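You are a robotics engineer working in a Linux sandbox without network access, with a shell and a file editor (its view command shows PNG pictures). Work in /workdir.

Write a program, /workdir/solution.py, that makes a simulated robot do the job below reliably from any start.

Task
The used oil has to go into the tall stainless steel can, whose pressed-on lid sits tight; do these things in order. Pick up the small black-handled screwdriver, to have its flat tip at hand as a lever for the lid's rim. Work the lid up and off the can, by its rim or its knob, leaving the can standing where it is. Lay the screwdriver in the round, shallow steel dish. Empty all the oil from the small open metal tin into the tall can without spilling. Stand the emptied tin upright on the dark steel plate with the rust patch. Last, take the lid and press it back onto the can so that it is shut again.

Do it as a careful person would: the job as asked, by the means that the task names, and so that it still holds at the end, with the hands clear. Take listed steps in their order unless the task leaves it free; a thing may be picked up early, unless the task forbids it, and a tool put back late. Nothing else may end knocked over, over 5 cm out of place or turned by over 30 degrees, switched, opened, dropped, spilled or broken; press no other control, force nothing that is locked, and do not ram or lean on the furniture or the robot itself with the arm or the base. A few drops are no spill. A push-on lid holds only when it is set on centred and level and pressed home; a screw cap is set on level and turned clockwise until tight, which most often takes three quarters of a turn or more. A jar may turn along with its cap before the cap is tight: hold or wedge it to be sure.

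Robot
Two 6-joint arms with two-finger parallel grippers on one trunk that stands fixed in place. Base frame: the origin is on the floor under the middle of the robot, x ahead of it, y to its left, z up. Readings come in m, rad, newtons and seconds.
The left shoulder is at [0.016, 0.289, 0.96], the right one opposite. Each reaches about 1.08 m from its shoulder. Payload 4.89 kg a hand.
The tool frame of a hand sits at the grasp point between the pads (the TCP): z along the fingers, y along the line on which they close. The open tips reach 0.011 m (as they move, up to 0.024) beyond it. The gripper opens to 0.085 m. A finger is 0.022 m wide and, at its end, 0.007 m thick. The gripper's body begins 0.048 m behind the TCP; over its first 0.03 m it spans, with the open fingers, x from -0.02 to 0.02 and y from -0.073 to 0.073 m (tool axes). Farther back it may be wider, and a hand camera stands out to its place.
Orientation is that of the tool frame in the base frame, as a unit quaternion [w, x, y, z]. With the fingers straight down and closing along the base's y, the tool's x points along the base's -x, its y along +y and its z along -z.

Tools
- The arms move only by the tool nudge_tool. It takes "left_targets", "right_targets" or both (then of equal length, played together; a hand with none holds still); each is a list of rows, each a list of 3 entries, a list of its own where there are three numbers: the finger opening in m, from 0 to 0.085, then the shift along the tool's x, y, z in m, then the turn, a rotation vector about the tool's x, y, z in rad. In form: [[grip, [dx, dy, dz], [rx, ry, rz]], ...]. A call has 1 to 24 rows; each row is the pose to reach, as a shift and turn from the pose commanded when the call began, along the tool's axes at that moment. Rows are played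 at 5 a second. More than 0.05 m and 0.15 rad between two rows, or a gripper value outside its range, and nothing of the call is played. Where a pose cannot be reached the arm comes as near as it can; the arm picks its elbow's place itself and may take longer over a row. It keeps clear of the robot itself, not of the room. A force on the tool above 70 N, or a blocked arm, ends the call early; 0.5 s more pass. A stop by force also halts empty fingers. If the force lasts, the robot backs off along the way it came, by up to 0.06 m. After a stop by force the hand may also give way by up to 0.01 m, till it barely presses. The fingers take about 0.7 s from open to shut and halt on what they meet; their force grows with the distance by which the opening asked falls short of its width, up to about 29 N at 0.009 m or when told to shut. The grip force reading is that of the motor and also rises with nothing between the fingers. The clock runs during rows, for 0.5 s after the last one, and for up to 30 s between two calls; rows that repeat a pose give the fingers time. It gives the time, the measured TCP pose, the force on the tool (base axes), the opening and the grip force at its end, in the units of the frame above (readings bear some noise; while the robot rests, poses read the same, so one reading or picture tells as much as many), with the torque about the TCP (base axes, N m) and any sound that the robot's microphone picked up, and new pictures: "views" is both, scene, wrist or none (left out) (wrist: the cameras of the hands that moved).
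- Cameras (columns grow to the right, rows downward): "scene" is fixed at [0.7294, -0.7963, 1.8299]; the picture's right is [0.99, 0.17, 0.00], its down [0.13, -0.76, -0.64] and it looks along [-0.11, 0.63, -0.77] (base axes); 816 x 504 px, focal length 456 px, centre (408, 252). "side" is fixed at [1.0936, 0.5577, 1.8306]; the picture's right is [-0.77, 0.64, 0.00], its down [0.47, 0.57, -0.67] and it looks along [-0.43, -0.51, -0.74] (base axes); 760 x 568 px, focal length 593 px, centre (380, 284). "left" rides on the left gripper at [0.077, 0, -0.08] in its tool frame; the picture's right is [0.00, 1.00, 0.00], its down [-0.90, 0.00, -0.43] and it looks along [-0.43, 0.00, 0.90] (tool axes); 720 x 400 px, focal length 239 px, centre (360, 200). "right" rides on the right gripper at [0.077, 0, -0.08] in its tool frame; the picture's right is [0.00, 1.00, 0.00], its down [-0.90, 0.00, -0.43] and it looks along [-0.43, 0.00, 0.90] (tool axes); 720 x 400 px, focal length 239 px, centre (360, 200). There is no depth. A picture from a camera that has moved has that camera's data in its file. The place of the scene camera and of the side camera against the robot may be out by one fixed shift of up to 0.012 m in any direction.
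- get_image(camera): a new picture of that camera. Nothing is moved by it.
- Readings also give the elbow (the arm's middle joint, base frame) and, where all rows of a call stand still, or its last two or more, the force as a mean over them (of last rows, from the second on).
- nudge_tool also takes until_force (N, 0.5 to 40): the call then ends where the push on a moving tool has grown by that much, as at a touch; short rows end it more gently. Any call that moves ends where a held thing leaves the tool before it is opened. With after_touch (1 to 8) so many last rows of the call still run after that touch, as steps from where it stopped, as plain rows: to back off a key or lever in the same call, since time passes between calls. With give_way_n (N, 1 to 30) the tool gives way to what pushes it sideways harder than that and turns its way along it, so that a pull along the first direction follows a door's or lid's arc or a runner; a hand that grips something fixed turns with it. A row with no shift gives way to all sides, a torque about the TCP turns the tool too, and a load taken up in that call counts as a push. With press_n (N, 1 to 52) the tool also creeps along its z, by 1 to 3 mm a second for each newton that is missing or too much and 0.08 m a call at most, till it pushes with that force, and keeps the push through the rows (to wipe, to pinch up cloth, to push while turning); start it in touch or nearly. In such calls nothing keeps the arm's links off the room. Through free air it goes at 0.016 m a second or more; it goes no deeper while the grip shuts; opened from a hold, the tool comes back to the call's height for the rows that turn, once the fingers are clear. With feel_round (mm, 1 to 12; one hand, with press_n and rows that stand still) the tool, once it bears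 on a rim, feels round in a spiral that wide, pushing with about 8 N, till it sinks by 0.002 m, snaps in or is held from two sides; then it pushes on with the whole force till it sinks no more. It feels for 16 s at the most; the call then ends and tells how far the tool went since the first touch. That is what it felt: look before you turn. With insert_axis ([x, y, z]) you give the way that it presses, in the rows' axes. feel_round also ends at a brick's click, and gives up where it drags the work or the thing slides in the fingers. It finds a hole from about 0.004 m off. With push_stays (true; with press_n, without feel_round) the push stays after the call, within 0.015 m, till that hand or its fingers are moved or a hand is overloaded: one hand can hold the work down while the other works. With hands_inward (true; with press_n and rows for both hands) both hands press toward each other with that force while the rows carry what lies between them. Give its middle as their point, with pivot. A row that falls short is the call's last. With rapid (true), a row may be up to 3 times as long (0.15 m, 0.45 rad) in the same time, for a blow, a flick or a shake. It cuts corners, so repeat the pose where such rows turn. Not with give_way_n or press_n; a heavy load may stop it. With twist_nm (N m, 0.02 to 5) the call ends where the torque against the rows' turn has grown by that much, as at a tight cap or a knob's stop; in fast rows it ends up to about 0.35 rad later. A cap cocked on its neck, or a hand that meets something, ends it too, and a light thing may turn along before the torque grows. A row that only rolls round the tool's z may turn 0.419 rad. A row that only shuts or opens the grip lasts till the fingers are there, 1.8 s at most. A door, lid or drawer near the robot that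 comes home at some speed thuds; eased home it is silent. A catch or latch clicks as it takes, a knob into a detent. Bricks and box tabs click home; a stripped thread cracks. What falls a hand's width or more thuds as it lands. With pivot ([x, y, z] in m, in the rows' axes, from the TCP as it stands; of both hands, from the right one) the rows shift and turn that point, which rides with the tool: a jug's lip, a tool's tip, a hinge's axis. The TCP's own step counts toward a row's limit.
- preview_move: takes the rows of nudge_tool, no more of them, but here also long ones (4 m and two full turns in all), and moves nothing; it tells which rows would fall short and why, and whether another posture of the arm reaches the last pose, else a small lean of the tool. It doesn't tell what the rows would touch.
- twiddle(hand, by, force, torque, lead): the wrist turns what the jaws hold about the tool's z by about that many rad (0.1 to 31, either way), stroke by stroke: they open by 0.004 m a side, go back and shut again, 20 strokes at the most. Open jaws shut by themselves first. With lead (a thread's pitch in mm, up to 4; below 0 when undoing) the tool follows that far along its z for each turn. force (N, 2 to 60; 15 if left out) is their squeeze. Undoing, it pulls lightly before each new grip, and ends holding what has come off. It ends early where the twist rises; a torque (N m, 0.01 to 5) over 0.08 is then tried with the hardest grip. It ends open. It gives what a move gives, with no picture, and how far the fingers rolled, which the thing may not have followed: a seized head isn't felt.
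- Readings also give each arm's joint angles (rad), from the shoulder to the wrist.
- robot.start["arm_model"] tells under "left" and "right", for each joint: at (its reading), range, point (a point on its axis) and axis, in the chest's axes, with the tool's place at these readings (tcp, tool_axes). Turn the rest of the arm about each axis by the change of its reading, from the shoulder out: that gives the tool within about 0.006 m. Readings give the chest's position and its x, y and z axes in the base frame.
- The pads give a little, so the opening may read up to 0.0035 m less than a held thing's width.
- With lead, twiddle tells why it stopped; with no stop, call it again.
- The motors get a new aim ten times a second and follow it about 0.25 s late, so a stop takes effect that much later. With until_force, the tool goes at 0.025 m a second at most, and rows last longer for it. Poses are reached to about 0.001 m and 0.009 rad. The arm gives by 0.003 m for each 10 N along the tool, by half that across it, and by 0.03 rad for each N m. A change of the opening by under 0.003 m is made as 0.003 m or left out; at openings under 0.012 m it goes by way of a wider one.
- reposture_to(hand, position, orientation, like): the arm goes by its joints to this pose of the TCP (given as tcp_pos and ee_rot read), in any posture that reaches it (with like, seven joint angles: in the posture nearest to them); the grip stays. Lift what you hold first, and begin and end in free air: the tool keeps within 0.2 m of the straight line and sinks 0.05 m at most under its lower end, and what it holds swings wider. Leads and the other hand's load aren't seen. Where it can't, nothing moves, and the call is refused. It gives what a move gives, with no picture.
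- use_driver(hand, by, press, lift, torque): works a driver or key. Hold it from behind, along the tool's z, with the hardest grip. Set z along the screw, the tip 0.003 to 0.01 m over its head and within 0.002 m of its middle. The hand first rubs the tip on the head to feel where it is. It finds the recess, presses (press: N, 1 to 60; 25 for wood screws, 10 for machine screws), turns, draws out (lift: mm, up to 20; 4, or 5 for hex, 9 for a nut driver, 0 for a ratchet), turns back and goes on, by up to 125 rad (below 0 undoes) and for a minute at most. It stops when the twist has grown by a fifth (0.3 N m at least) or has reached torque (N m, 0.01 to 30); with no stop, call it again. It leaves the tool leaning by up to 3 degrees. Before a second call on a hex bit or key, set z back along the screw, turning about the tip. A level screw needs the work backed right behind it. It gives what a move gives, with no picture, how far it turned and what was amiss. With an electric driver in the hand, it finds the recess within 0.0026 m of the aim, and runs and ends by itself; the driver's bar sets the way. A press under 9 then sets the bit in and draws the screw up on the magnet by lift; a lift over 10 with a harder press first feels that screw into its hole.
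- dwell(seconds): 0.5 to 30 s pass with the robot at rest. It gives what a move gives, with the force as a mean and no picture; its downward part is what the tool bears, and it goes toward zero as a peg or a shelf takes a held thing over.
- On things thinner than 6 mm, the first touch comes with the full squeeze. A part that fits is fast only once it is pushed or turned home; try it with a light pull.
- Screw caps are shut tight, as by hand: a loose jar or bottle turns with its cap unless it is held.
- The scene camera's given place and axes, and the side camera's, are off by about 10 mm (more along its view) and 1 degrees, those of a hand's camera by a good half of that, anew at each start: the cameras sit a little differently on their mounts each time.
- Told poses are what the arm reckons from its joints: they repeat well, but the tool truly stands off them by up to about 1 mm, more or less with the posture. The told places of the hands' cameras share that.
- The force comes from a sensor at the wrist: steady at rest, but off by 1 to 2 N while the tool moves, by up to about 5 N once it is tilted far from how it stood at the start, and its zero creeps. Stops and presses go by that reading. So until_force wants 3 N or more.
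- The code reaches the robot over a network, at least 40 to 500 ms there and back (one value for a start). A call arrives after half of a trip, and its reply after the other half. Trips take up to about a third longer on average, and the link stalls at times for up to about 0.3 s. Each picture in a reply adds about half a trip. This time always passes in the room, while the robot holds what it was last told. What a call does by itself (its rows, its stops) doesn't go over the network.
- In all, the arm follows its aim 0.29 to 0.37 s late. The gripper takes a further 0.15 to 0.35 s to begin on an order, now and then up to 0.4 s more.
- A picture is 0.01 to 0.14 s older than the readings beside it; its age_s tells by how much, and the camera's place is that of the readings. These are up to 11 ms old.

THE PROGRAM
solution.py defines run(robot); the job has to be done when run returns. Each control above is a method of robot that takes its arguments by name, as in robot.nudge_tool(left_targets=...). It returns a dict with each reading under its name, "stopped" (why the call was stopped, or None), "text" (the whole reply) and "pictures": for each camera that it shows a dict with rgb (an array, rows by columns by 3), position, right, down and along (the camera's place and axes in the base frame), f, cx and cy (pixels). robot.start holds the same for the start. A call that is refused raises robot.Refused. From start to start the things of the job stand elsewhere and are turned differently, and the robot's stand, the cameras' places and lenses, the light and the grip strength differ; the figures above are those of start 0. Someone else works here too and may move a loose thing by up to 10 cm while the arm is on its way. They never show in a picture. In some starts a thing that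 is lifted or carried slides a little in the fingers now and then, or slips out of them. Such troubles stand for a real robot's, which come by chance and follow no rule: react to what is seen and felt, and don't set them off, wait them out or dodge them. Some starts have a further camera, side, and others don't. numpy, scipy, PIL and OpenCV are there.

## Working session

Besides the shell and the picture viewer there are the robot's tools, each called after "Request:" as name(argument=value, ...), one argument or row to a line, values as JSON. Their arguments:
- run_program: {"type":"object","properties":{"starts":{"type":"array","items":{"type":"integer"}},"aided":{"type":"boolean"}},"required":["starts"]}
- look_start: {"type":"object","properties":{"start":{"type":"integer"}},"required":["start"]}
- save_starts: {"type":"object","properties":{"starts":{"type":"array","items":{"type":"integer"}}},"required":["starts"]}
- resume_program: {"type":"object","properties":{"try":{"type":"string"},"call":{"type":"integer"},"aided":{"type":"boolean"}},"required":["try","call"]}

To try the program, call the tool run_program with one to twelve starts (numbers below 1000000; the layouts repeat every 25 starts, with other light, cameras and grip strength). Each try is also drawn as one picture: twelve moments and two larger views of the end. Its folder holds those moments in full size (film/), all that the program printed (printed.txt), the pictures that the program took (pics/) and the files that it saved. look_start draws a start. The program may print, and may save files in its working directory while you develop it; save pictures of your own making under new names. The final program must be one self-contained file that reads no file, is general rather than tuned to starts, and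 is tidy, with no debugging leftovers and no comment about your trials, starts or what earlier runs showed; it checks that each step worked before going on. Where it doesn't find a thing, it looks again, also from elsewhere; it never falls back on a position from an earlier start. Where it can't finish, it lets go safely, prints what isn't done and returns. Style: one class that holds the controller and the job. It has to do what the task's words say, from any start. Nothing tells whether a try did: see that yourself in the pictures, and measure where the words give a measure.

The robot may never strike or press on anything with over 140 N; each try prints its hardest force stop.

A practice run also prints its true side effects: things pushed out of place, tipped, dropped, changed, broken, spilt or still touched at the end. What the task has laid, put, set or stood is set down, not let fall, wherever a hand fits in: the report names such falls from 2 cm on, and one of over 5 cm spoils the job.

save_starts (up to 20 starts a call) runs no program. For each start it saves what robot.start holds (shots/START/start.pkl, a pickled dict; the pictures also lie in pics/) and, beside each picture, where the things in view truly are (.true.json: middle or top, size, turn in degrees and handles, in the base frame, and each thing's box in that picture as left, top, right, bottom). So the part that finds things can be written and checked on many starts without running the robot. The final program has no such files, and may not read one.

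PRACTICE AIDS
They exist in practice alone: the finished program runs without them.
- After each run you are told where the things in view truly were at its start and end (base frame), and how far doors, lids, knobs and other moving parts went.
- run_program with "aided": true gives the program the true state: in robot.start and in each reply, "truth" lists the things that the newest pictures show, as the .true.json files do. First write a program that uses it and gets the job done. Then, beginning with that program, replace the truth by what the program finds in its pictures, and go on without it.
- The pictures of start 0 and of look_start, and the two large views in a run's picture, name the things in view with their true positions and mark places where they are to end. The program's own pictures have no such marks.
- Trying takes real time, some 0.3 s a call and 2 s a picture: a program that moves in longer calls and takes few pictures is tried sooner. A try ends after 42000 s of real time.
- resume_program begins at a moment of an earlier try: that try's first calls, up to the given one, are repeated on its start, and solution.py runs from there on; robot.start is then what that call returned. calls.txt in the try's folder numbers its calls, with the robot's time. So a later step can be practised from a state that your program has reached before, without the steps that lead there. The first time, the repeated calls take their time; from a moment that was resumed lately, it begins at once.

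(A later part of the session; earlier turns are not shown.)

```bash
cd /workdir && ls && wc -l src/* && cat mk.sh && cat src/a_head.py src/b_motion.py
```

```text
__pycache__
bare.py
crops.py
dev0.py
dev1.py
e1.py
e10.py
e11.py
e12.py
e13.py
e14.py
e15.py
e16.py
e17.py
e18.py
e19.py
e2.py
e3.py
e4.py
e5.py
e6.py
e7.py
e8.py
e9.py
fake.py
fp.py
jumps.py
kin.py
last.sh
lay.py
lib.py
lv.sh
mc.py
mk.sh
mont.py
off.py
ortho.py
pics
runs
scan.py
sd.py
sd2.py
sd3.py
shots
sm.sh
sol_off.py
solution.py
src
src_bak_035
start0
t.py
t2.py
tab.py
um.py
v
v.py
v1.py
v2.py
v3.py
v4.py
  133 src/a_head.py
  260 src/b_motion.py
   94 src/c_vision.py
  232 src/d_find.py
  350 src/e_job.py
 1069 total
#!/bin/bash
cd /workdir; cat src/*.py $@ > solution.py; python3 -m py_compile solution.py
"""Empty the tin of used oil into the tall can and shut the can again."""
import itertools

import cv2
import numpy as np
from scipy.optimize import least_squares

HANDS = ("left", "right")
UP = np.array([0.0, 0.0, 1.0])

# Heights over the floor and sizes of the things, in metres.
BENCH = 0.88
TRAVEL = BENCH + 0.29
CAN_RADIUS, CAN_TOP = 0.0585, BENCH + 0.182
LID_RADIUS, LID_SEAT = 0.063, BENCH + 0.162
LID_HEIGHT, KNOB_HEIGHT = 0.027, 0.044
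TIN_RADIUS, TIN_HEIGHT, TIN_GRASP = 0.033, 0.042, 0.024
DISH_RADIUS, DISH_HEIGHT, DISH_FLOOR = 0.075, 0.042, 0.0135
PLATE_LENGTH, PLATE_WIDTH, PLATE_HEIGHT = 0.14, 0.09, 0.01
DRIVER_LENGTH, HANDLE_LENGTH, HANDLE_WIDTH = 0.081, 0.048, 0.013
SIZES = {"can": (CAN_RADIUS, CAN_TOP - BENCH), "lid": (LID_RADIUS, KNOB_HEIGHT), "tin": (TIN_RADIUS, TIN_HEIGHT),
         "dish": (DISH_RADIUS, DISH_HEIGHT), "plate": (0.083, PLATE_HEIGHT), "screwdriver": (0.057, HANDLE_WIDTH)}
GRIP_WIDTH = {"screwdriver": HANDLE_WIDTH, "lid": 0.0225, "tin": 2 * TIN_RADIUS}
WIDE_OPEN = 0.085

# A hand's camera in the tool frame, and a line of sight from it that passes clear of the fingers.
CAMERA, SIGHT = np.array([0.077, 0.0, -0.08]), np.array([-0.225, 0.0, 0.974])

# The left hand's poses for the survey (the right one keeps beside it): x, y, z, lean, roll.
SURVEY = ((0.58, 0.42, 1.20, 35, 0), (0.72, 0.30, 1.22, 0, 0), (0.70, 0.14, 1.22, 0, 90),
          (0.62, 0.16, 1.22, 15, 145), (0.50, 0.40, 1.20, 45, 145))

# The hand as balls in the tool frame: x, y, z, radius; a finger's have their y from its pad, and no x.
FINGER_BALLS = ((0.003, 0.008, 0.006), (0.006, -0.014, 0.008), (0.014, -0.034, 0.013))
HAND_BALLS = np.array([
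    [0, 0.052, -0.055, 0.022], [0, -0.052, -0.055, 0.022], [0, 0, -0.085, 0.04], [0, 0, -0.13, 0.042],
    [0, 0, -0.18, 0.046], [0, 0, -0.242, 0.062], [0.08, 0, -0.087, 0.023], [-0.042, 0, -0.11, 0.025]])


def turn(vector):
    """The rotation matrix of a rotation vector."""
    return cv2.Rodrigues(np.asarray(vector, float))[0]


def turn_vector(rotation):
    """The rotation vector of a rotation matrix."""
    return cv2.Rodrigues(np.ascontiguousarray(rotation))[0].ravel()


def yaw(degrees):
    return turn(UP * np.radians(degrees))


def heading(degrees):
    return yaw(degrees)[:, 0]


def bearing(vector):
    return np.degrees(np.arctan2(vector[1], vector[0]))


def aim(azimuth, lean, roll=0.0):
    """Fingers leaning from straight down toward an azimuth; with no roll the camera hangs below them."""
    return yaw(azimuth) @ turn([0, np.radians(180 - lean), 0]) @ yaw(roll)


def at(place, height):
    return np.array([place[0], place[1], height], float)


def apart(a, b):
    return float(np.hypot(a[0] - b[0], a[1] - b[1]))


def grid(middle, halves, step):
    """Points on a level plane around a middle; the first index runs along x."""
    x, y = (np.arange(-round(half / step), round(half / step) + 1) * step for half in np.broadcast_to(halves, 2))
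    return np.stack(np.broadcast_arrays(x[:, None], y, 0.0), axis=2) + middle


def summit(scores):
    """The place of a map's highest point, between its cells, and a matrix for how sharp it is; None at the border."""
    i, j = np.unravel_index(scores.argmax(), scores.shape)
    if not (0 < i < scores.shape[0] - 1 and 0 < j < scores.shape[1] - 1):
        return None
    near = scores[i - 1:i + 2, j - 1:j + 2].astype(float)
    twist = (near[0, 0] + near[2, 2] - near[0, 2] - near[2, 0]) / 4
    bend = -np.array([[np.diff(near[:, 1], 2)[0], twist], [twist, np.diff(near[1], 2)[0]]])
    values, vectors = np.linalg.eigh(bend)
    if values[0] <= 1e-6:
        return None
    slope = np.array([near[2, 1] - near[0, 1], near[1, 2] - near[1, 0]]) / 2
    return [i, j] + np.linalg.solve(bend, slope).clip(-1, 1), vectors * np.sqrt(values / values[1]) @ vectors.T


def circle(radius):
    """An outline as two rows of complex numbers: its points and its directions."""
    around = np.exp(2j * np.pi * np.arange(720) / 720)
    return np.array([radius * around, 1j * around])


def strokes(*ends):
    """An outline of straight strokes, each from one complex point to another."""
    parts = [(np.linspace(a, b, int(abs(b - a) / 0.0004)), (b - a) / abs(b - a)) for a, b in ends]
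    return np.hstack([[points, np.full(len(points), direction)] for points, direction in parts])


def box(length, width):
    corners = [complex(x * length, y * width) / 2 for x, y in ((1, 1), (-1, 1), (-1, -1), (1, -1))]
    return list(zip(corners, corners[1:] + corners[:1]))


# What each thing looks like: its outlines (height over its foot, weight, line), the turn after which it looks the
# same again, and the score from which it counts as seen.
SHAPES = {
    "lid": ([(0.0245, 0.45, circle(0.06)), (0.028, 0.35, circle(0.031)), (0.0415, 0.2, circle(0.0112))], 0, 0.22),
    "can": ([(0.1805, 1, circle(0.0573))], 0, 0.5),
    "tin": ([(TIN_HEIGHT, 1, circle(0.0321))], 0, 0.3),
    "dish": ([(DISH_HEIGHT, 0.5, circle(DISH_RADIUS)), (DISH_FLOOR, 0.5, circle(0.0635))], 0, 0.25),
    "plate": ([(PLATE_HEIGHT, 1, strokes(*box(PLATE_LENGTH, PLATE_WIDTH)))], 180, 0.2),
    "screwdriver": ([(HANDLE_WIDTH / 2, 1, strokes(*box(HANDLE_LENGTH, HANDLE_WIDTH), *(
        (HANDLE_LENGTH / 2 + side, DRIVER_LENGTH - HANDLE_LENGTH / 2 + side) for side in (-0.002j, 0.002j))))],
        360, 0.22)}

# The fit of its outlines from which a half hidden thing counts as still in its place.
UNMOVED = {"lid": 0.12, "can": 0.1, "tin": 0.35, "dish": 0.3, "plate": 0.15}

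# The black of the handle and the plate's rust: a mixture of red, green and blue, its blur, the contrast that is
# enough, spots on the mark, spots around it, and how those are summed up.
MARKS = {"screwdriver": ([0, -1, 0], 0.002, 0.35, [-0.016, 0, 0.016], strokes(*box(0.068, 0.028))[0, ::16], np.mean),
         "plate": ([1, -1, 0], 0.008, 0.15, [0], strokes(*box(0.125, 0.085))[0, ::50], np.max)}


class OilJob:
    """The controller of both arms and the job that they do."""

    def __init__(self, robot):
        self.robot = robot
        self.reply = robot.start
        self.arms = {hand: self.read_arm(robot.start, hand) for hand in HANDS}
        self.home = {hand: self.joints(hand) for hand in HANDS}
        self.aimed = {hand: self.pose(hand) for hand in HANDS}
        self.opening = dict.fromkeys(HANDS, WIDE_OPEN)
        self.held = dict.fromkeys(HANDS)
        self.grasp_axes = {}
        self.mount = {hand: np.zeros(6) for hand in HANDS}
        self.wood = {}
        self.views = []
        self.corner = None
        self.bare = None
        self.places = {}
        self.turns = {}
        self.doubted = UP
        self.lid_fast = True
        self.driver_tip = None
        self.driver_used = False
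        self.sense = -1

    # ------------------------------------------------------------------ readings

    def pose(self, hand):
        w, *axis = self.reply[hand + "_ee_rot"]
        length = max(np.linalg.norm(axis), 1e-12)
        return (np.array(self.reply[hand + "_tcp_pos"], float),
                turn(np.array(axis) * 2 * np.arctan2(length, w) / length))

    def joints(self, hand):
        return np.array(self.reply[hand + "_joint angles"], float)[self.arms[hand]["moving"]]

    def gap(self, hand):
        return self.reply[hand + "_finger_gap"]

    def lift_force(self, hand):
        """The mean upward force on the resting tool."""
        self.note(self.robot.dwell(seconds=0.5))
        return self.reply[hand + "_ft_force"][2]

    def note(self, reply):
        """Take in a reply: its readings, the lid's sounds, and whether a hand has lost its load."""
        self.reply = {**self.reply, **reply}
        heard = " ".join(line for line in reply["text"].splitlines() if line.startswith("heard"))
        if "pop" in heard or "snap" in heard:
            self.lid_fast = heard.rfind("snap") > heard.rfind("pop")
        for hand, name in self.held.items():
            told = "left the tool" in (reply["stopped"] or "") and hand + " hand" in reply["stopped"]
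            if name and (told or self.gap(hand) < 0.5 * GRIP_WIDTH[name]):
                self.held[hand] = None
                self.aimed = {each: self.pose(each) for each in HANDS}
                place = self.aimed[hand][0]
                on_can = name == "lid" and apart(place, self.places["can"]) < 0.04
                self.places[name] = at(place, LID_SEAT if on_can else BENCH)
                raise RuntimeError(f"the {name} slipped out of the {hand} hand")

    # ------------------------------------------------------------------ kinematics and clearance

    @staticmethod
    def read_arm(start, hand):
        model = start["arm_model"][hand]
        moving = [i for i, (low, high) in enumerate(model["range"]) if high > low]
        chest, origin = np.array(start["chest axes"], float).T, np.array(start["chest position"], float)
        axes = np.array(model["axis"], float)[moving] @ chest.T
        left, _, right = np.linalg.svd(chest @ np.array(model["tool_axes"], float).T)
        return {"moving": moving, "at": np.array(model["at"], float)[moving],
                "range": np.array(model["range"], float)[moving],
                "points": np.array(model["point"], float)[moving] @ chest.T + origin,
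                "axes": axes / np.linalg.norm(axes, axis=1, keepdims=True),
                "tcp": chest @ np.array(model["tcp"], float) + origin, "tool": left @ right}

    def forward(self, hand, angles):
        """The tool's place and axes, and each joint's point and axis, at these joint angles."""
        arm = self.arms[hand]
        rotation, shift, points, axes = np.eye(3), np.zeros(3), [], []
        for point, axis, angle in zip(arm["points"], arm["axes"], angles - arm["at"]):
            points.append(rotation @ point + shift)
            axes.append(rotation @ axis)
            rotation = rotation @ turn(axis * angle)
            shift = points[-1] - rotation @ point
        return rotation @ arm["tcp"] + shift, rotation @ arm["tool"], np.array(points), np.array(axes)

    def inverse(self, hand, place, axes, near=None):
        """Joint angles for a pose, or None. With near, the wrist keeps its winding."""
        angles = (self.home[hand] if near is None else near).copy()
        if near is None:
            _, rest, _, hinges = self.forward(hand, angles)
            winding = np.sign(hinges[5] @ rest[:, 2])
            swing = np.cross(rest[:, 2], axes[:, 2])
            rest = turn(swing * np.arccos(np.clip(rest[:, 2] @ axes[:, 2], -1, 1))
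                        / max(np.linalg.norm(swing), 1e-9)) @ rest
            angles[5] += winding * np.radians(bearing(rest.T @ axes[:, 0]))
        for _ in range(40):
            now, tool, points, hinges = self.forward(hand, angles)
            error = np.r_[place - now, 0.3 * turn_vector(axes @ tool.T)]
            if np.linalg.norm(error) < 2e-4:
                if near is None:
                    angles[5] = (angles[5] + np.pi) % (2 * np.pi) - np.pi
                return angles if self.joint_room(hand, angles) > 0 else None
            jacobian = np.vstack([np.cross(hinges, now - points).T, 0.3 * hinges.T])
            step = jacobian.T @ np.linalg.solve(jacobian @ jacobian.T + 1e-4 * np.eye(6), error)
            angles += step * min(1.0, 0.4 / np.abs(step).max())
        return None

    def joint_room(self, hand, angles):
        """How far, in rad, the arm is from its joints' stops, a stretched elbow and a straight wrist."""
        low, high = self.arms[hand]["range"].T
        return min((angles - low).min() - 0.04, (high - angles).min() - 0.04, angles[2] - 0.25,
                   np.sin(angles[4]) - 0.3)

    def obstacles(self, but=()):
        """What stands on the bench, and last the bench itself, as rows of x, y, radius, top, wall thickness."""
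        rows = [[*place[:2], SIZES[name][0], place[2] + SIZES[name][1], 0.009 if name == "dish" else 9.0]
                for name, place in self.places.items()
                if name not in but and name not in self.held.values() and SIZES[name][1] > 0.02]
        return np.array(rows + [[0.0, 0.0, 9.0, BENCH, 9.0]])

    def clearance(self, hand, angles, opening, but=()):
        """The least distance of hand and forearm from the bench and what stands on it."""
        place, axes, points, _ = self.forward(hand, angles)
        fingers = [[x, side * (opening / 2 + out), z, radius] for side in (-1, 1) for x in (-0.006, 0.006)
                   for out, z, radius in FINGER_BALLS]
        balls = np.vstack([fingers, HAND_BALLS])
        centres = np.vstack([balls[:, :3] @ axes.T + place, points[3], points[4]])
        radii = np.r_[balls[:, 3], 0.068, 0.068]
        things = self.obstacles(but)
        aside = np.linalg.norm(centres[:, None, :2] - things[:, :2], axis=2) - things[:, 2]
        aside, above = np.maximum(aside, -aside - things[:, 4]), centres[:, None, 2] - things[:, 3]
        gaps = np.hypot(np.maximum(aside, 0), np.maximum(above, 0)) - radii[:, None]
        gaps[:len(fingers), -1] = 1.0
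        return gaps.min()

    def merit(self, hand, poses, opening, but=(), angles=None):
        """How well the arm passes through these poses in turn; not above zero where it cannot."""
        worst = 1.0
        for place, axes in poses:
            angles = self.inverse(hand, place, axes, angles)
            if angles is None:
                return -1.0
            worst = min(worst, self.joint_room(hand, angles) / 0.15,
                        self.clearance(hand, angles, opening, but) / 0.025)
        return worst

    def outward(self, hand, place):
        """The azimuth from an arm's foot to a place."""
        return bearing(at(place, 0) - at(self.arms[hand]["points"][0], 0))

    @staticmethod
    def best(choices, merit, what):
        """The first choice with full merit, else the one with most."""
        found, most = None, 0.0
        for choice in choices:
            value = merit(choice)
            if value >= 1.0:
                return choice
            if value > most:
                found, most = choice, value
        if found is None:
            raise RuntimeError("there is no safe way to " + what)
        return found

    # ------------------------------------------------------------------ motion

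    def line(self, hand, place=None, axes=None, step=0.04, rows=1, start=None):
        """Poses along a straight line; what is left out stays as it is."""
        place0, axes0 = start or self.aimed[hand]
        shift = np.zeros(3) if place is None else place - place0
        swing = np.zeros(3) if axes is None else turn_vector(axes @ axes0.T)
        rows = max(rows, int(np.ceil(max(np.linalg.norm(shift) / step, np.linalg.norm(swing) / (3 * step)))))
        return [(place0 + shift * share, turn(swing * share) @ axes0) for share in np.arange(1, rows + 1) / rows]

    def gentle(self, hand, place, axes=None, start=None):
        """Poses along a straight line that begins and ends slowly."""
        fine = self.line(hand, place, axes, 0.001, start=start)
        shares = np.linspace(0, 1, len(fine) // 20 + 4)[1:]
        return [fine[int(round((len(fine) - 1) * share ** 2 * (3 - 2 * share)))] for share in shares]

    def across(self, hand, start, goal, begin, end):
        """Poses along a straight line, turning as the joints do from begin to end, so the wrist winds its open way."""
        path, pose = [], start
        for share in np.arange(1, 61) / 60:
            further = goal if share == 1 else (start[0] + (goal[0] - start[0]) * share,
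                                               self.forward(hand, begin + (end - begin) * share)[1])
            if (share == 1 or np.linalg.norm(further[0] - pose[0]) > 0.034
                    or np.linalg.norm(turn_vector(further[1] @ pose[1].T)) > 0.09):
                path += self.line(hand, *further, step=0.048, start=pose)
                pose = further
        return path

    def route(self, hand, place, axes):
        """Poses up, across and down to a pose: over the can's height, or as high as the arm reaches."""
        place0, axes0 = self.aimed[hand]
        begin, end = self.joints(hand), self.inverse(hand, place, axes)
        if end is None:
            raise RuntimeError(f"the {hand} hand cannot reach {place.round(2)}")

        def legs(height):
            first, last = (at(place0, max(place0[2], height)), axes0), (at(place, max(place[2], height)), axes)
            return first, self.across(hand, first, last, begin, end), last

        if self.held[hand] in ("tin", "lid"):
            first, _, last = legs(TRAVEL - 0.02)
            return (self.gentle(hand, *first) + self.gentle(hand, *last, start=first)
                    + self.gentle(hand, place, start=last))
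        for height in TRAVEL - np.array([0, 0.04, 0.08, 0.12, 0]):
            first, middle, last = legs(height)
            if self.merit(hand, [first] + middle[::3] + [last], self.opening[hand], angles=begin) > 0:
                break
        return ((self.line(hand, *first) if first[0][2] > place0[2] + 1e-3 else []) + middle
                + (self.line(hand, place, start=last) if last[0][2] > place[2] + 1e-3 else []))

    def play(self, paths, **options):
        """Run the hands' poses together; tells whether a touch that was asked for ended them early."""
        count = max(map(len, paths.values()))
        paths = {hand: path + path[-1:] * (count - len(path)) for hand, path in paths.items()}
        for first in range(0, count, 24):
            targets = {}
            for hand, path in paths.items():
                place0, axes0 = self.aimed[hand]
                targets[hand + "_targets"] = [
                    [self.opening[hand], (axes0.T @ (place - place0)).tolist(), turn_vector(axes0.T @ axes).tolist()]
                    for place, axes in path[first:first + 24]]
            self.note(self.robot.nudge_tool(**targets, **options))
            stopped = self.reply["stopped"]
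            for hand, path in paths.items():
                self.aimed[hand] = self.pose(hand) if stopped or "press_n" in options else path[first:first + 24][-1]
            if stopped and not options:
                raise RuntimeError(stopped)
            if stopped:
                return True
        for hand in paths:
            if np.linalg.norm(self.aimed[hand][0] - self.pose(hand)[0]) > 0.025:
                self.aimed[hand] = self.pose(hand)
                raise RuntimeError(f"the {hand} hand did not get where it was sent")
        return False

    def move(self, hand, place=None, axes=None, step=0.04, rows=1, **options):
        return self.play({hand: self.line(hand, place, axes, step, rows)}, **options)

    def shift(self, hand, by, **options):
        return self.move(hand, self.aimed[hand][0] + by, **options)

    def go(self, hand, place, axes):
        self.play({hand: self.route(hand, place, axes)})

    def grip(self, hand, opening):
        self.opening[hand] = opening
        self.move(hand, rows=2)

    def rest(self, hand):
        """Take a hand out of the way, in front of the bench and off to its own side."""
        place = self.aimed[hand][0]
        if "can" in self.places and place[2] < CAN_TOP and apart(place, self.places["can"]) < 0.13:
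            self.shift(hand, heading(bearing(place - self.places["can"])) * 0.025, step=0.01)
        place = at(self.arms[hand]["points"][0] + [0.42, 0, 0], TRAVEL + 0.05)
        self.go(hand, place, aim(0, 20))
```

```bash
cd /workdir && cat src/e_job.py
```

```text
    # ------------------------------------------------------------------ taking and putting down

    def leaning(self, hand, lean, roll=0, swings=(0, 20, -20, 40, -40, 60, -60, 90, -90)):
        """A function that gives the hand's axes for work at a place, pointing away from the arm's foot or nearly."""
        return lambda place: [aim(self.outward(hand, place) + swing, lean, roll) for swing in swings]

    def tin_ways(self, lean, senses):
        """The same with the camera on top, where the wrist has to keep to one side of its stop."""
        return self.leaning("left", lean, 180, [sense * swing for swing in (20, 30, 45, 60, 80) for sense in senses])

    def hold_at(self, name, foot, axes):
        """The TCP's place with a thing in the hand whose foot is at the given place."""
        if name == "lid":
            return foot + UP * (KNOB_HEIGHT - 0.001) - axes[:, 2] * 0.012
        if name == "tin":
            return foot + UP * TIN_GRASP
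        return foot + UP * (HANDLE_WIDTH / 2 + np.abs(axes[2, :2]) @ (0.009, 0.012)) - axes[:, 2] * 0.0185

    def approach_merit(self, hand, name, foot, axes, opening):
        place = self.hold_at(name, foot, axes)
        but = (name, "can") if foot[2] == LID_SEAT else (name,)
        return self.merit(hand, [(place + UP * 0.08, axes), (place, axes)], opening, but)

    def take(self, hand, name, foot, axes, opening, above):
        """Come down on a thing and shut the fingers on it; gives the upward force on the empty hand."""
        place = self.hold_at(name, foot, axes)
        self.opening[hand] = opening
        path = self.line(hand, place + UP * above, axes)
        if len(path) > 8 or self.merit(hand, path, opening, (name,), self.joints(hand)) <= 0.2:
            path = self.route(hand, place + UP * above, axes)
        self.play({hand: path})
        if name != "screwdriver":
            self.check(name, self.look(hand))
        if self.move(hand, place, step=0.01, until_force=7) and self.pose(hand)[0][2] > place[2] + 0.003:
            self.shift(hand, UP * 0.02, step=0.01)
            raise RuntimeError(f"the fingers met something on the way to the {name}")
        empty = self.lift_force(hand)
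        self.grip(hand, 0.0)
        if abs(self.gap(hand) - GRIP_WIDTH[name]) > 0.004:
            self.grip(hand, opening)
            raise RuntimeError(f"the fingers missed the {name}")
        self.held[hand], self.grasp_axes[hand] = name, axes
        return empty

    def let_go(self, hand, foot):
        name, self.held[hand] = self.held[hand], None
        self.places[name] = foot
        self.grip(hand, min(WIDE_OPEN, GRIP_WIDTH[name] + (0.017 if name == "screwdriver" else 0.03)))
        self.shift(hand, UP * 0.055, step=0.015)

    def set_down(self, hand, foot, axes):
        """Lower the held thing till it bears at the expected height, and let it go."""
        name = self.held[hand]
        place = self.hold_at(name, foot, axes)
        self.go(hand, place + UP * 0.05, axes)
        if not self.move(hand, place + UP * 0.016, step=0.01, until_force=7):
            for _ in range(3):
                touched = self.move(hand, place - UP * 0.012, step=0.003, until_force=4)
                if self.pose(hand)[0][2] < place[2] + 0.003:
                    break
                self.shift(hand, UP * 0.002)
            if touched and -0.006 < self.pose(hand)[0][2] - place[2] < 0.012:
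                return self.let_go(hand, foot)
        self.move(hand, place + UP * 0.05, step=0.01)
        raise RuntimeError(f"the {name} did not come to rest where it should")

    def put_aside(self, hand):
        """Set what a hand holds on a free spot of the bench."""
        name = self.held[hand]
        ways = {"lid": self.leaning(hand, 45, swings=(0, 25, -25)), "tin": self.tin_ways(50, [self.sense]),
                "screwdriver": lambda _: [yaw(by) @ self.grasp_axes[hand] for by in (0, 60, -60, 120, -120, 180)]}[name]
        foot, axes = self.best([(foot, axes) for foot in self.free_spots(name) for axes in ways(foot)],
                               lambda choice: self.approach_merit(hand, name, *choice, GRIP_WIDTH[name] + 0.02),
                               f"put the {name} down")
        try:
            self.set_down(hand, foot, axes)
        finally:
            points, room = self.bare
            room[np.linalg.norm(points[..., :2] - foot[:2], axis=2) < 0.04 * bool(self.held[hand])] = 0

    # ------------------------------------------------------------------ the job

    def driver_ways(self, pitches, leans):
        """The hand's axes for a grasp across the screwdriver, tilted along and around its shaft."""
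        shaft = self.turns["screwdriver"]
        return [turn(heading(shaft) * np.radians(lean)) @ aim(shaft + flip, pitch)
                for pitch in pitches for lean in leans for flip in (0, 180)]

    def take_driver(self):
        """Take the screwdriver from above; from a tight place it is first taken aslant and moved to a free one."""
        name = "screwdriver"
        for _ in range(2):
            if self.held["right"]:
                return
            self.opening["right"] = 0.06
            handle = self.find(name, "right", lambda place: self.driver_ways([0], [0])
                               + self.leaning("right", 15)(place) + self.leaning("right", 35)(place))
            shaft = heading(self.turns[name])
            foot = handle + shaft * 0.0085

            def merit(axes):
                return self.approach_merit("right", name, foot, axes, 0.022)

            ways = self.driver_ways([0], (0, 5, -5, 10, -10))
            tight = max(map(merit, ways)) < 0.1
            if tight:
                ways = self.driver_ways((0, 20, -20, 35, -35, -50, -62), (0, 10, -10, 18, -18, 25, -25))
            axes = self.best(ways, lambda axes: 2 * merit(axes), "take the screwdriver")
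            self.take("right", name, foot, axes, 0.022, 0.05)
            tip = handle + shaft * (DRIVER_LENGTH - HANDLE_LENGTH / 2) + UP * HANDLE_WIDTH / 2
            self.driver_tip = axes.T @ (tip - self.aimed["right"][0])
            self.driver_used = tight
            self.shift("right", UP * 0.05, step=0.015)
            if tight:
                self.put_aside("right")
        if not self.held["right"]:
            raise RuntimeError("there is no room to take the screwdriver well")

    def lever_pose(self, tip, azimuth, rise):
        """The right hand's pose with the blade at a point, aimed along an azimuth and rising by some degrees."""
        axes = turn(heading(azimuth + 90) * np.radians(rise)) @ aim(azimuth - 90, 65, 90 * np.sign(self.driver_tip[0]))
        return tip - axes @ self.driver_tip, axes

    def blade(self):
        place, axes = self.pose("right")
        return place + axes @ self.driver_tip

    def pry_lid(self):
        """Steady the can in the left hand's open fingers and lever the rim up from the other side."""
        def fork(azimuth, back=0.0):
            return at(self.places["can"] + heading(azimuth) * (0.051 + back), LID_SEAT - 0.01), aim(azimuth - 180, 62)

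        def lever(azimuth, radius, height, rise=-5):
            return self.lever_pose(at(self.places["can"] - heading(azimuth) * radius, height), azimuth, rise)

        def merit(azimuth):
            poses = [lever(azimuth, 0.15, TRAVEL), lever(azimuth, 0.06, LID_SEAT), lever(azimuth, 0.06, LID_SEAT, 17)]
            return min(self.merit("right", poses, HANDLE_WIDTH, ("can", "lid")),
                       self.merit("left", [fork(azimuth, 0.04), fork(azimuth)], WIDE_OPEN, ("can", "lid")))

        if "lid" not in self.places:
            self.survey()
        azimuth = self.best((120, 110, 130, 100, 140, 90), merit, "lever the lid")
        toward = heading(azimuth)
        self.opening["left"] = WIDE_OPEN
        self.go("right", *lever(azimuth, 0.15, TRAVEL - 0.02))
        self.find("lid", "left", lambda place: [aim(azimuth - 180, 25)] + self.leaning("left", 25)(place))
        self.go("left", *fork(azimuth, 0.04))
        self.move("right", *lever(azimuth, 0.05, LID_SEAT + LID_HEIGHT + 0.025))
        self.driver_used = True
        if not self.shift("right", -UP * 0.04, step=0.004, until_force=4):
            raise RuntimeError("the blade did not find the lid")
        rim = self.blade()[2] - LID_HEIGHT - 0.0025
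        self.play({"right": [lever(azimuth, radius, rim + height) for radius, height in
                             ((0.05, 0.037), (0.08, 0.037), (0.08, -0.0055), (0.07, -0.0055))],
                   "left": self.line("left", *fork(azimuth, 0.008), rows=3)})
        for firmness in (1, 2, 3):
            self.lever_once(azimuth, rim, firmness)
            if not self.lid_fast:
                break
        self.play({"right": self.line("right", self.aimed["right"][0] - toward * 0.05, rows=2),
                   "left": self.line("left", self.aimed["left"][0] + toward * 0.04, rows=2)})
        if self.lid_fast:
            raise RuntimeError("the lid is still fast")

    def lever_once(self, azimuth, rim, firmness):
        """Pinch the can between fingers and blade, lever till the lid pops, and raise its rim off the catch."""
        toward, low = heading(azimuth), self.aimed["left"][0][2]
        if not self.play({hand: self.line(hand, self.aimed[hand][0] + toward * 0.022 * sign, step=0.003)
                          for hand, sign in (("right", 1), ("left", -1))}, until_force=4):
            raise RuntimeError("the hands did not find the can's wall")
        tip, squeeze = at(self.blade(), rim + 0.0015 * firmness), toward * (0.0063 + 0.0007 * firmness)
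        self.move("right", *self.lever_pose(tip, azimuth, -5), rows=3)
        self.play({"right": self.line("right", self.aimed["right"][0] + squeeze, rows=4),
                   "left": self.line("left", at(self.aimed["left"][0] - squeeze, low - 0.002), rows=4)})
        for rise in (3, 11):
            self.move("right", *self.lever_pose(tip + squeeze, azimuth, rise), rows=4)
            if not self.lid_fast:
                self.move("right", *self.lever_pose(tip + squeeze, azimuth, rise / 2 + 11), rows=4)
                break
        lift = 0.0 if self.lid_fast else 0.005
        self.play({"right": self.line("right", at(self.pose("right")[0], self.aimed["right"][0][2] + lift), rows=10),
                   "left": self.line("left", at(self.pose("left")[0] + toward * 0.001, low), rows=10)})
        self.shift("right", UP * lift, rows=3)
        self.move("right", *self.lever_pose(at(self.blade(), rim - 0.006), azimuth, -5), rows=8)
        self.play({hand: self.line(hand, self.aimed[hand][0] + toward * 0.007 * sign)
                   for hand, sign in (("right", -1), ("left", 1))})

    def take_lid(self):
        """Take the lid by its knob and lift it a little; tells whether it came alone."""
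        self.opening["left"] = WIDE_OPEN
        foot = self.find("lid", "left", self.leaning("left", 25))
        axes = self.best(self.leaning("left", 45)(foot),
                         lambda axes: self.approach_merit("left", "lid", foot, axes, 0.05), "take the lid")
        empty = self.take("left", "lid", foot, axes, 0.05, 0.035)
        self.shift("left", UP * 0.007, rows=3)
        if foot[2] == LID_SEAT and empty - self.lift_force("left") > 3.2:
            self.shift("left", -UP * 0.007, rows=4)
            self.let_go("left", foot)
            self.lid_fast = True
            return False
        self.shift("left", UP * 0.04, step=0.01)
        return True

    def open_can(self):
        if not self.held["left"]:
            if self.lid_fast:
                if self.held["right"] and self.driver_used:
                    self.put_aside("right")
                self.take_driver()
                self.pry_lid()
            self.rest("right")
            if not self.take_lid():
                raise RuntimeError("the lid is still fast")
        self.put_aside("left")
        self.rest("left")

    def lay_driver(self):
        name = "screwdriver"
        try:
            self.take_driver()
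        except RuntimeError:
            if self.held["right"] or self.places.get(name, UP)[2] != BENCH + DISH_FLOOR:
                raise
            return self.rest("right")
        floor = self.find("dish", "right", self.leaning("right", 15)) + UP * DISH_FLOOR
        axes = self.best(self.leaning("right", 0)(floor),
                         lambda axes: self.approach_merit("right", name, floor, axes, 0.03), "reach into the dish")
        foot = floor - axes[:, 0] * np.sign(self.driver_tip[0]) * 0.008
        self.set_down("right", foot, axes)
        self.grip("right", 0.06)
        self.confirm(name, "dish", "right", self.leaning("right", 15), 0.05)
        self.rest("right")

    def pour_path(self, level, sense):
        """Poses that roll the tin over from a level grasp, keeping its lip above the middle of the can."""
        azimuth, tin_axis = bearing(level[:, 2]), level.T @ UP
        path = []
        for lean, roll in ([(lean, 0) for lean in np.linspace(50, 35, 5)] + [(35, roll) for roll in range(3, 181, 3)]
                           + [(lean, 180) for lean in np.linspace(38, 72, 12)]):
            axes = aim(azimuth, lean, 180 - sense * roll)
            mouth = axes @ tin_axis
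            downhill = mouth * mouth[2] - UP + heading(azimuth) * 1e-6
            lip = mouth * (TIN_HEIGHT - TIN_GRASP) + downhill / np.linalg.norm(downhill) * TIN_RADIUS
            path.append((at(self.places["can"], CAN_TOP + 0.022 + TIN_HEIGHT * max(mouth[2], 0)) - lip, axes))
        return path

    def plan_pour(self, sense):
        paths = [self.pour_path(level, sense) for level in self.tin_ways(50, [sense])(self.places["can"])]
        merits = [self.merit("left", path[::8] + path[-1:], 2 * TIN_RADIUS, ("tin",)) for path in paths]
        return paths[int(np.argmax(merits))], max(merits)

    def take_tin(self):
        if self.held["left"]:
            return
        self.opening["left"] = WIDE_OPEN
        pours = {sense: self.plan_pour(sense)[1] for sense in (-1, 1)}
        senses = [sense for sense in sorted(pours, key=pours.get, reverse=True) if pours[sense] > 0]
        foot = self.find("tin", "left", self.tin_ways(20, senses))
        self.sense, axes = self.best(
            [(sense, axes) for sense in senses for axes in self.tin_ways(50, [sense])(foot)],
            lambda choice: self.approach_merit("left", "tin", foot, choice[1], WIDE_OPEN), "take the tin")
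        self.take("left", "tin", foot, axes, WIDE_OPEN, 0.055)

    def pour_oil(self):
        self.take_tin()
        self.find("can", "left", self.tin_ways(50, [self.sense]))
        path, merit = self.plan_pour(self.sense)
        if merit <= 0:
            raise RuntimeError("there is no safe way to pour")
        self.go("left", *path[0])
        self.check("can", self.look("left"))
        self.play({"left": path[1:25]})
        for seconds in (4, 10, 20):
            self.play({"left": path[25:]})
            self.note(self.robot.dwell(seconds=seconds))
            self.play({"left": path[:23:-2]})
            oil = self.oil_left()
            if oil < 0.03:
                break
        self.play({"left": path[22::-2]})
        if oil >= 0.03:
            raise RuntimeError("there is still oil in the tin")

    def stand_tin(self):
        self.take_tin()
        ways = self.tin_ways(50, [self.sense])
        top = self.find("plate", "left", ways) + UP * PLATE_HEIGHT
        self.set_down("left", top, self.best(
            ways(top), lambda axes: self.approach_merit("left", "tin", top, axes, WIDE_OPEN), "reach the plate"))
        self.confirm("tin", "plate", "left", self.tin_ways(20, [self.sense]), 0.025)

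    def shut_can(self):
        if self.held["left"]:
            self.put_aside("left")
        if self.places.get("lid", UP)[2] != LID_SEAT:
            self.find("can", "left", self.leaning("left", 25))
        if not self.take_lid():
            return
        seat = at(self.places["can"], LID_SEAT)
        axes = self.best(self.leaning("left", 45)(seat),
                         lambda axes: self.approach_merit("left", "lid", seat, axes, 0.05), "put the lid on")
        place = self.hold_at("lid", seat, axes)
        self.go("left", place + UP * 0.034, axes)
        free = self.lift_force("left")
        self.move("left", place - UP * 0.004, step=0.003, until_force=4)
        if self.pose("left")[0][2] > place[2] + 0.006:
            self.move("left", rows=2, press_n=7, feel_round=9, insert_axis=(self.aimed["left"][1].T @ -UP).tolist())
        if abs(self.pose("left")[0][2] - place[2]) < 0.008:
            for _ in range(12):
                if self.lid_fast or self.reply["left_ft_force"][2] - free > 48:
                    break
                self.shift("left", -UP * 0.003, rows=2)
            self.move("left", self.pose("left")[0] + UP * 0.001, rows=3)
        if not self.lid_fast:
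            self.move("left", at(self.aimed["left"][0], place[2] + 0.045), step=0.008)
            raise RuntimeError("the lid did not go home")
        self.let_go("left", seat)

    def clear_hands(self, for_good):
        """Take the hands back; with for_good, after setting down what they hold."""
        for hand in HANDS:
            try:
                if self.held[hand] and for_good:
                    self.put_aside(hand)
                if self.held[hand] not in ("tin", "lid"):
                    self.rest(hand)
            except (RuntimeError, self.robot.Refused) as trouble:
                print(f"The {hand} hand is not clear: {trouble}.")

    def work(self):
        steps = [(self.take_driver, "picking up the screwdriver"), (self.open_can, "taking the lid off"),
                 (self.lay_driver, "laying the screwdriver in the dish"), (self.pour_oil, "pouring the oil"),
                 (self.stand_tin, "standing the tin on the plate"), (self.shut_can, "shutting the can")]
        failures = 0
        while steps and failures < 5:
            try:
                steps[0][0]()
                steps, failures = steps[1:], 0
            except (RuntimeError, self.robot.Refused) as trouble:
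                print(f"Trouble with {steps[0][1]}: {trouble}.")
                failures += 1
                self.clear_hands(False)
        self.clear_hands(True)
        print("Not done: " + ", ".join(what for _, what in steps) + "." if steps else "The job is done.")


def run(robot):
    OilJob(robot).work()
```

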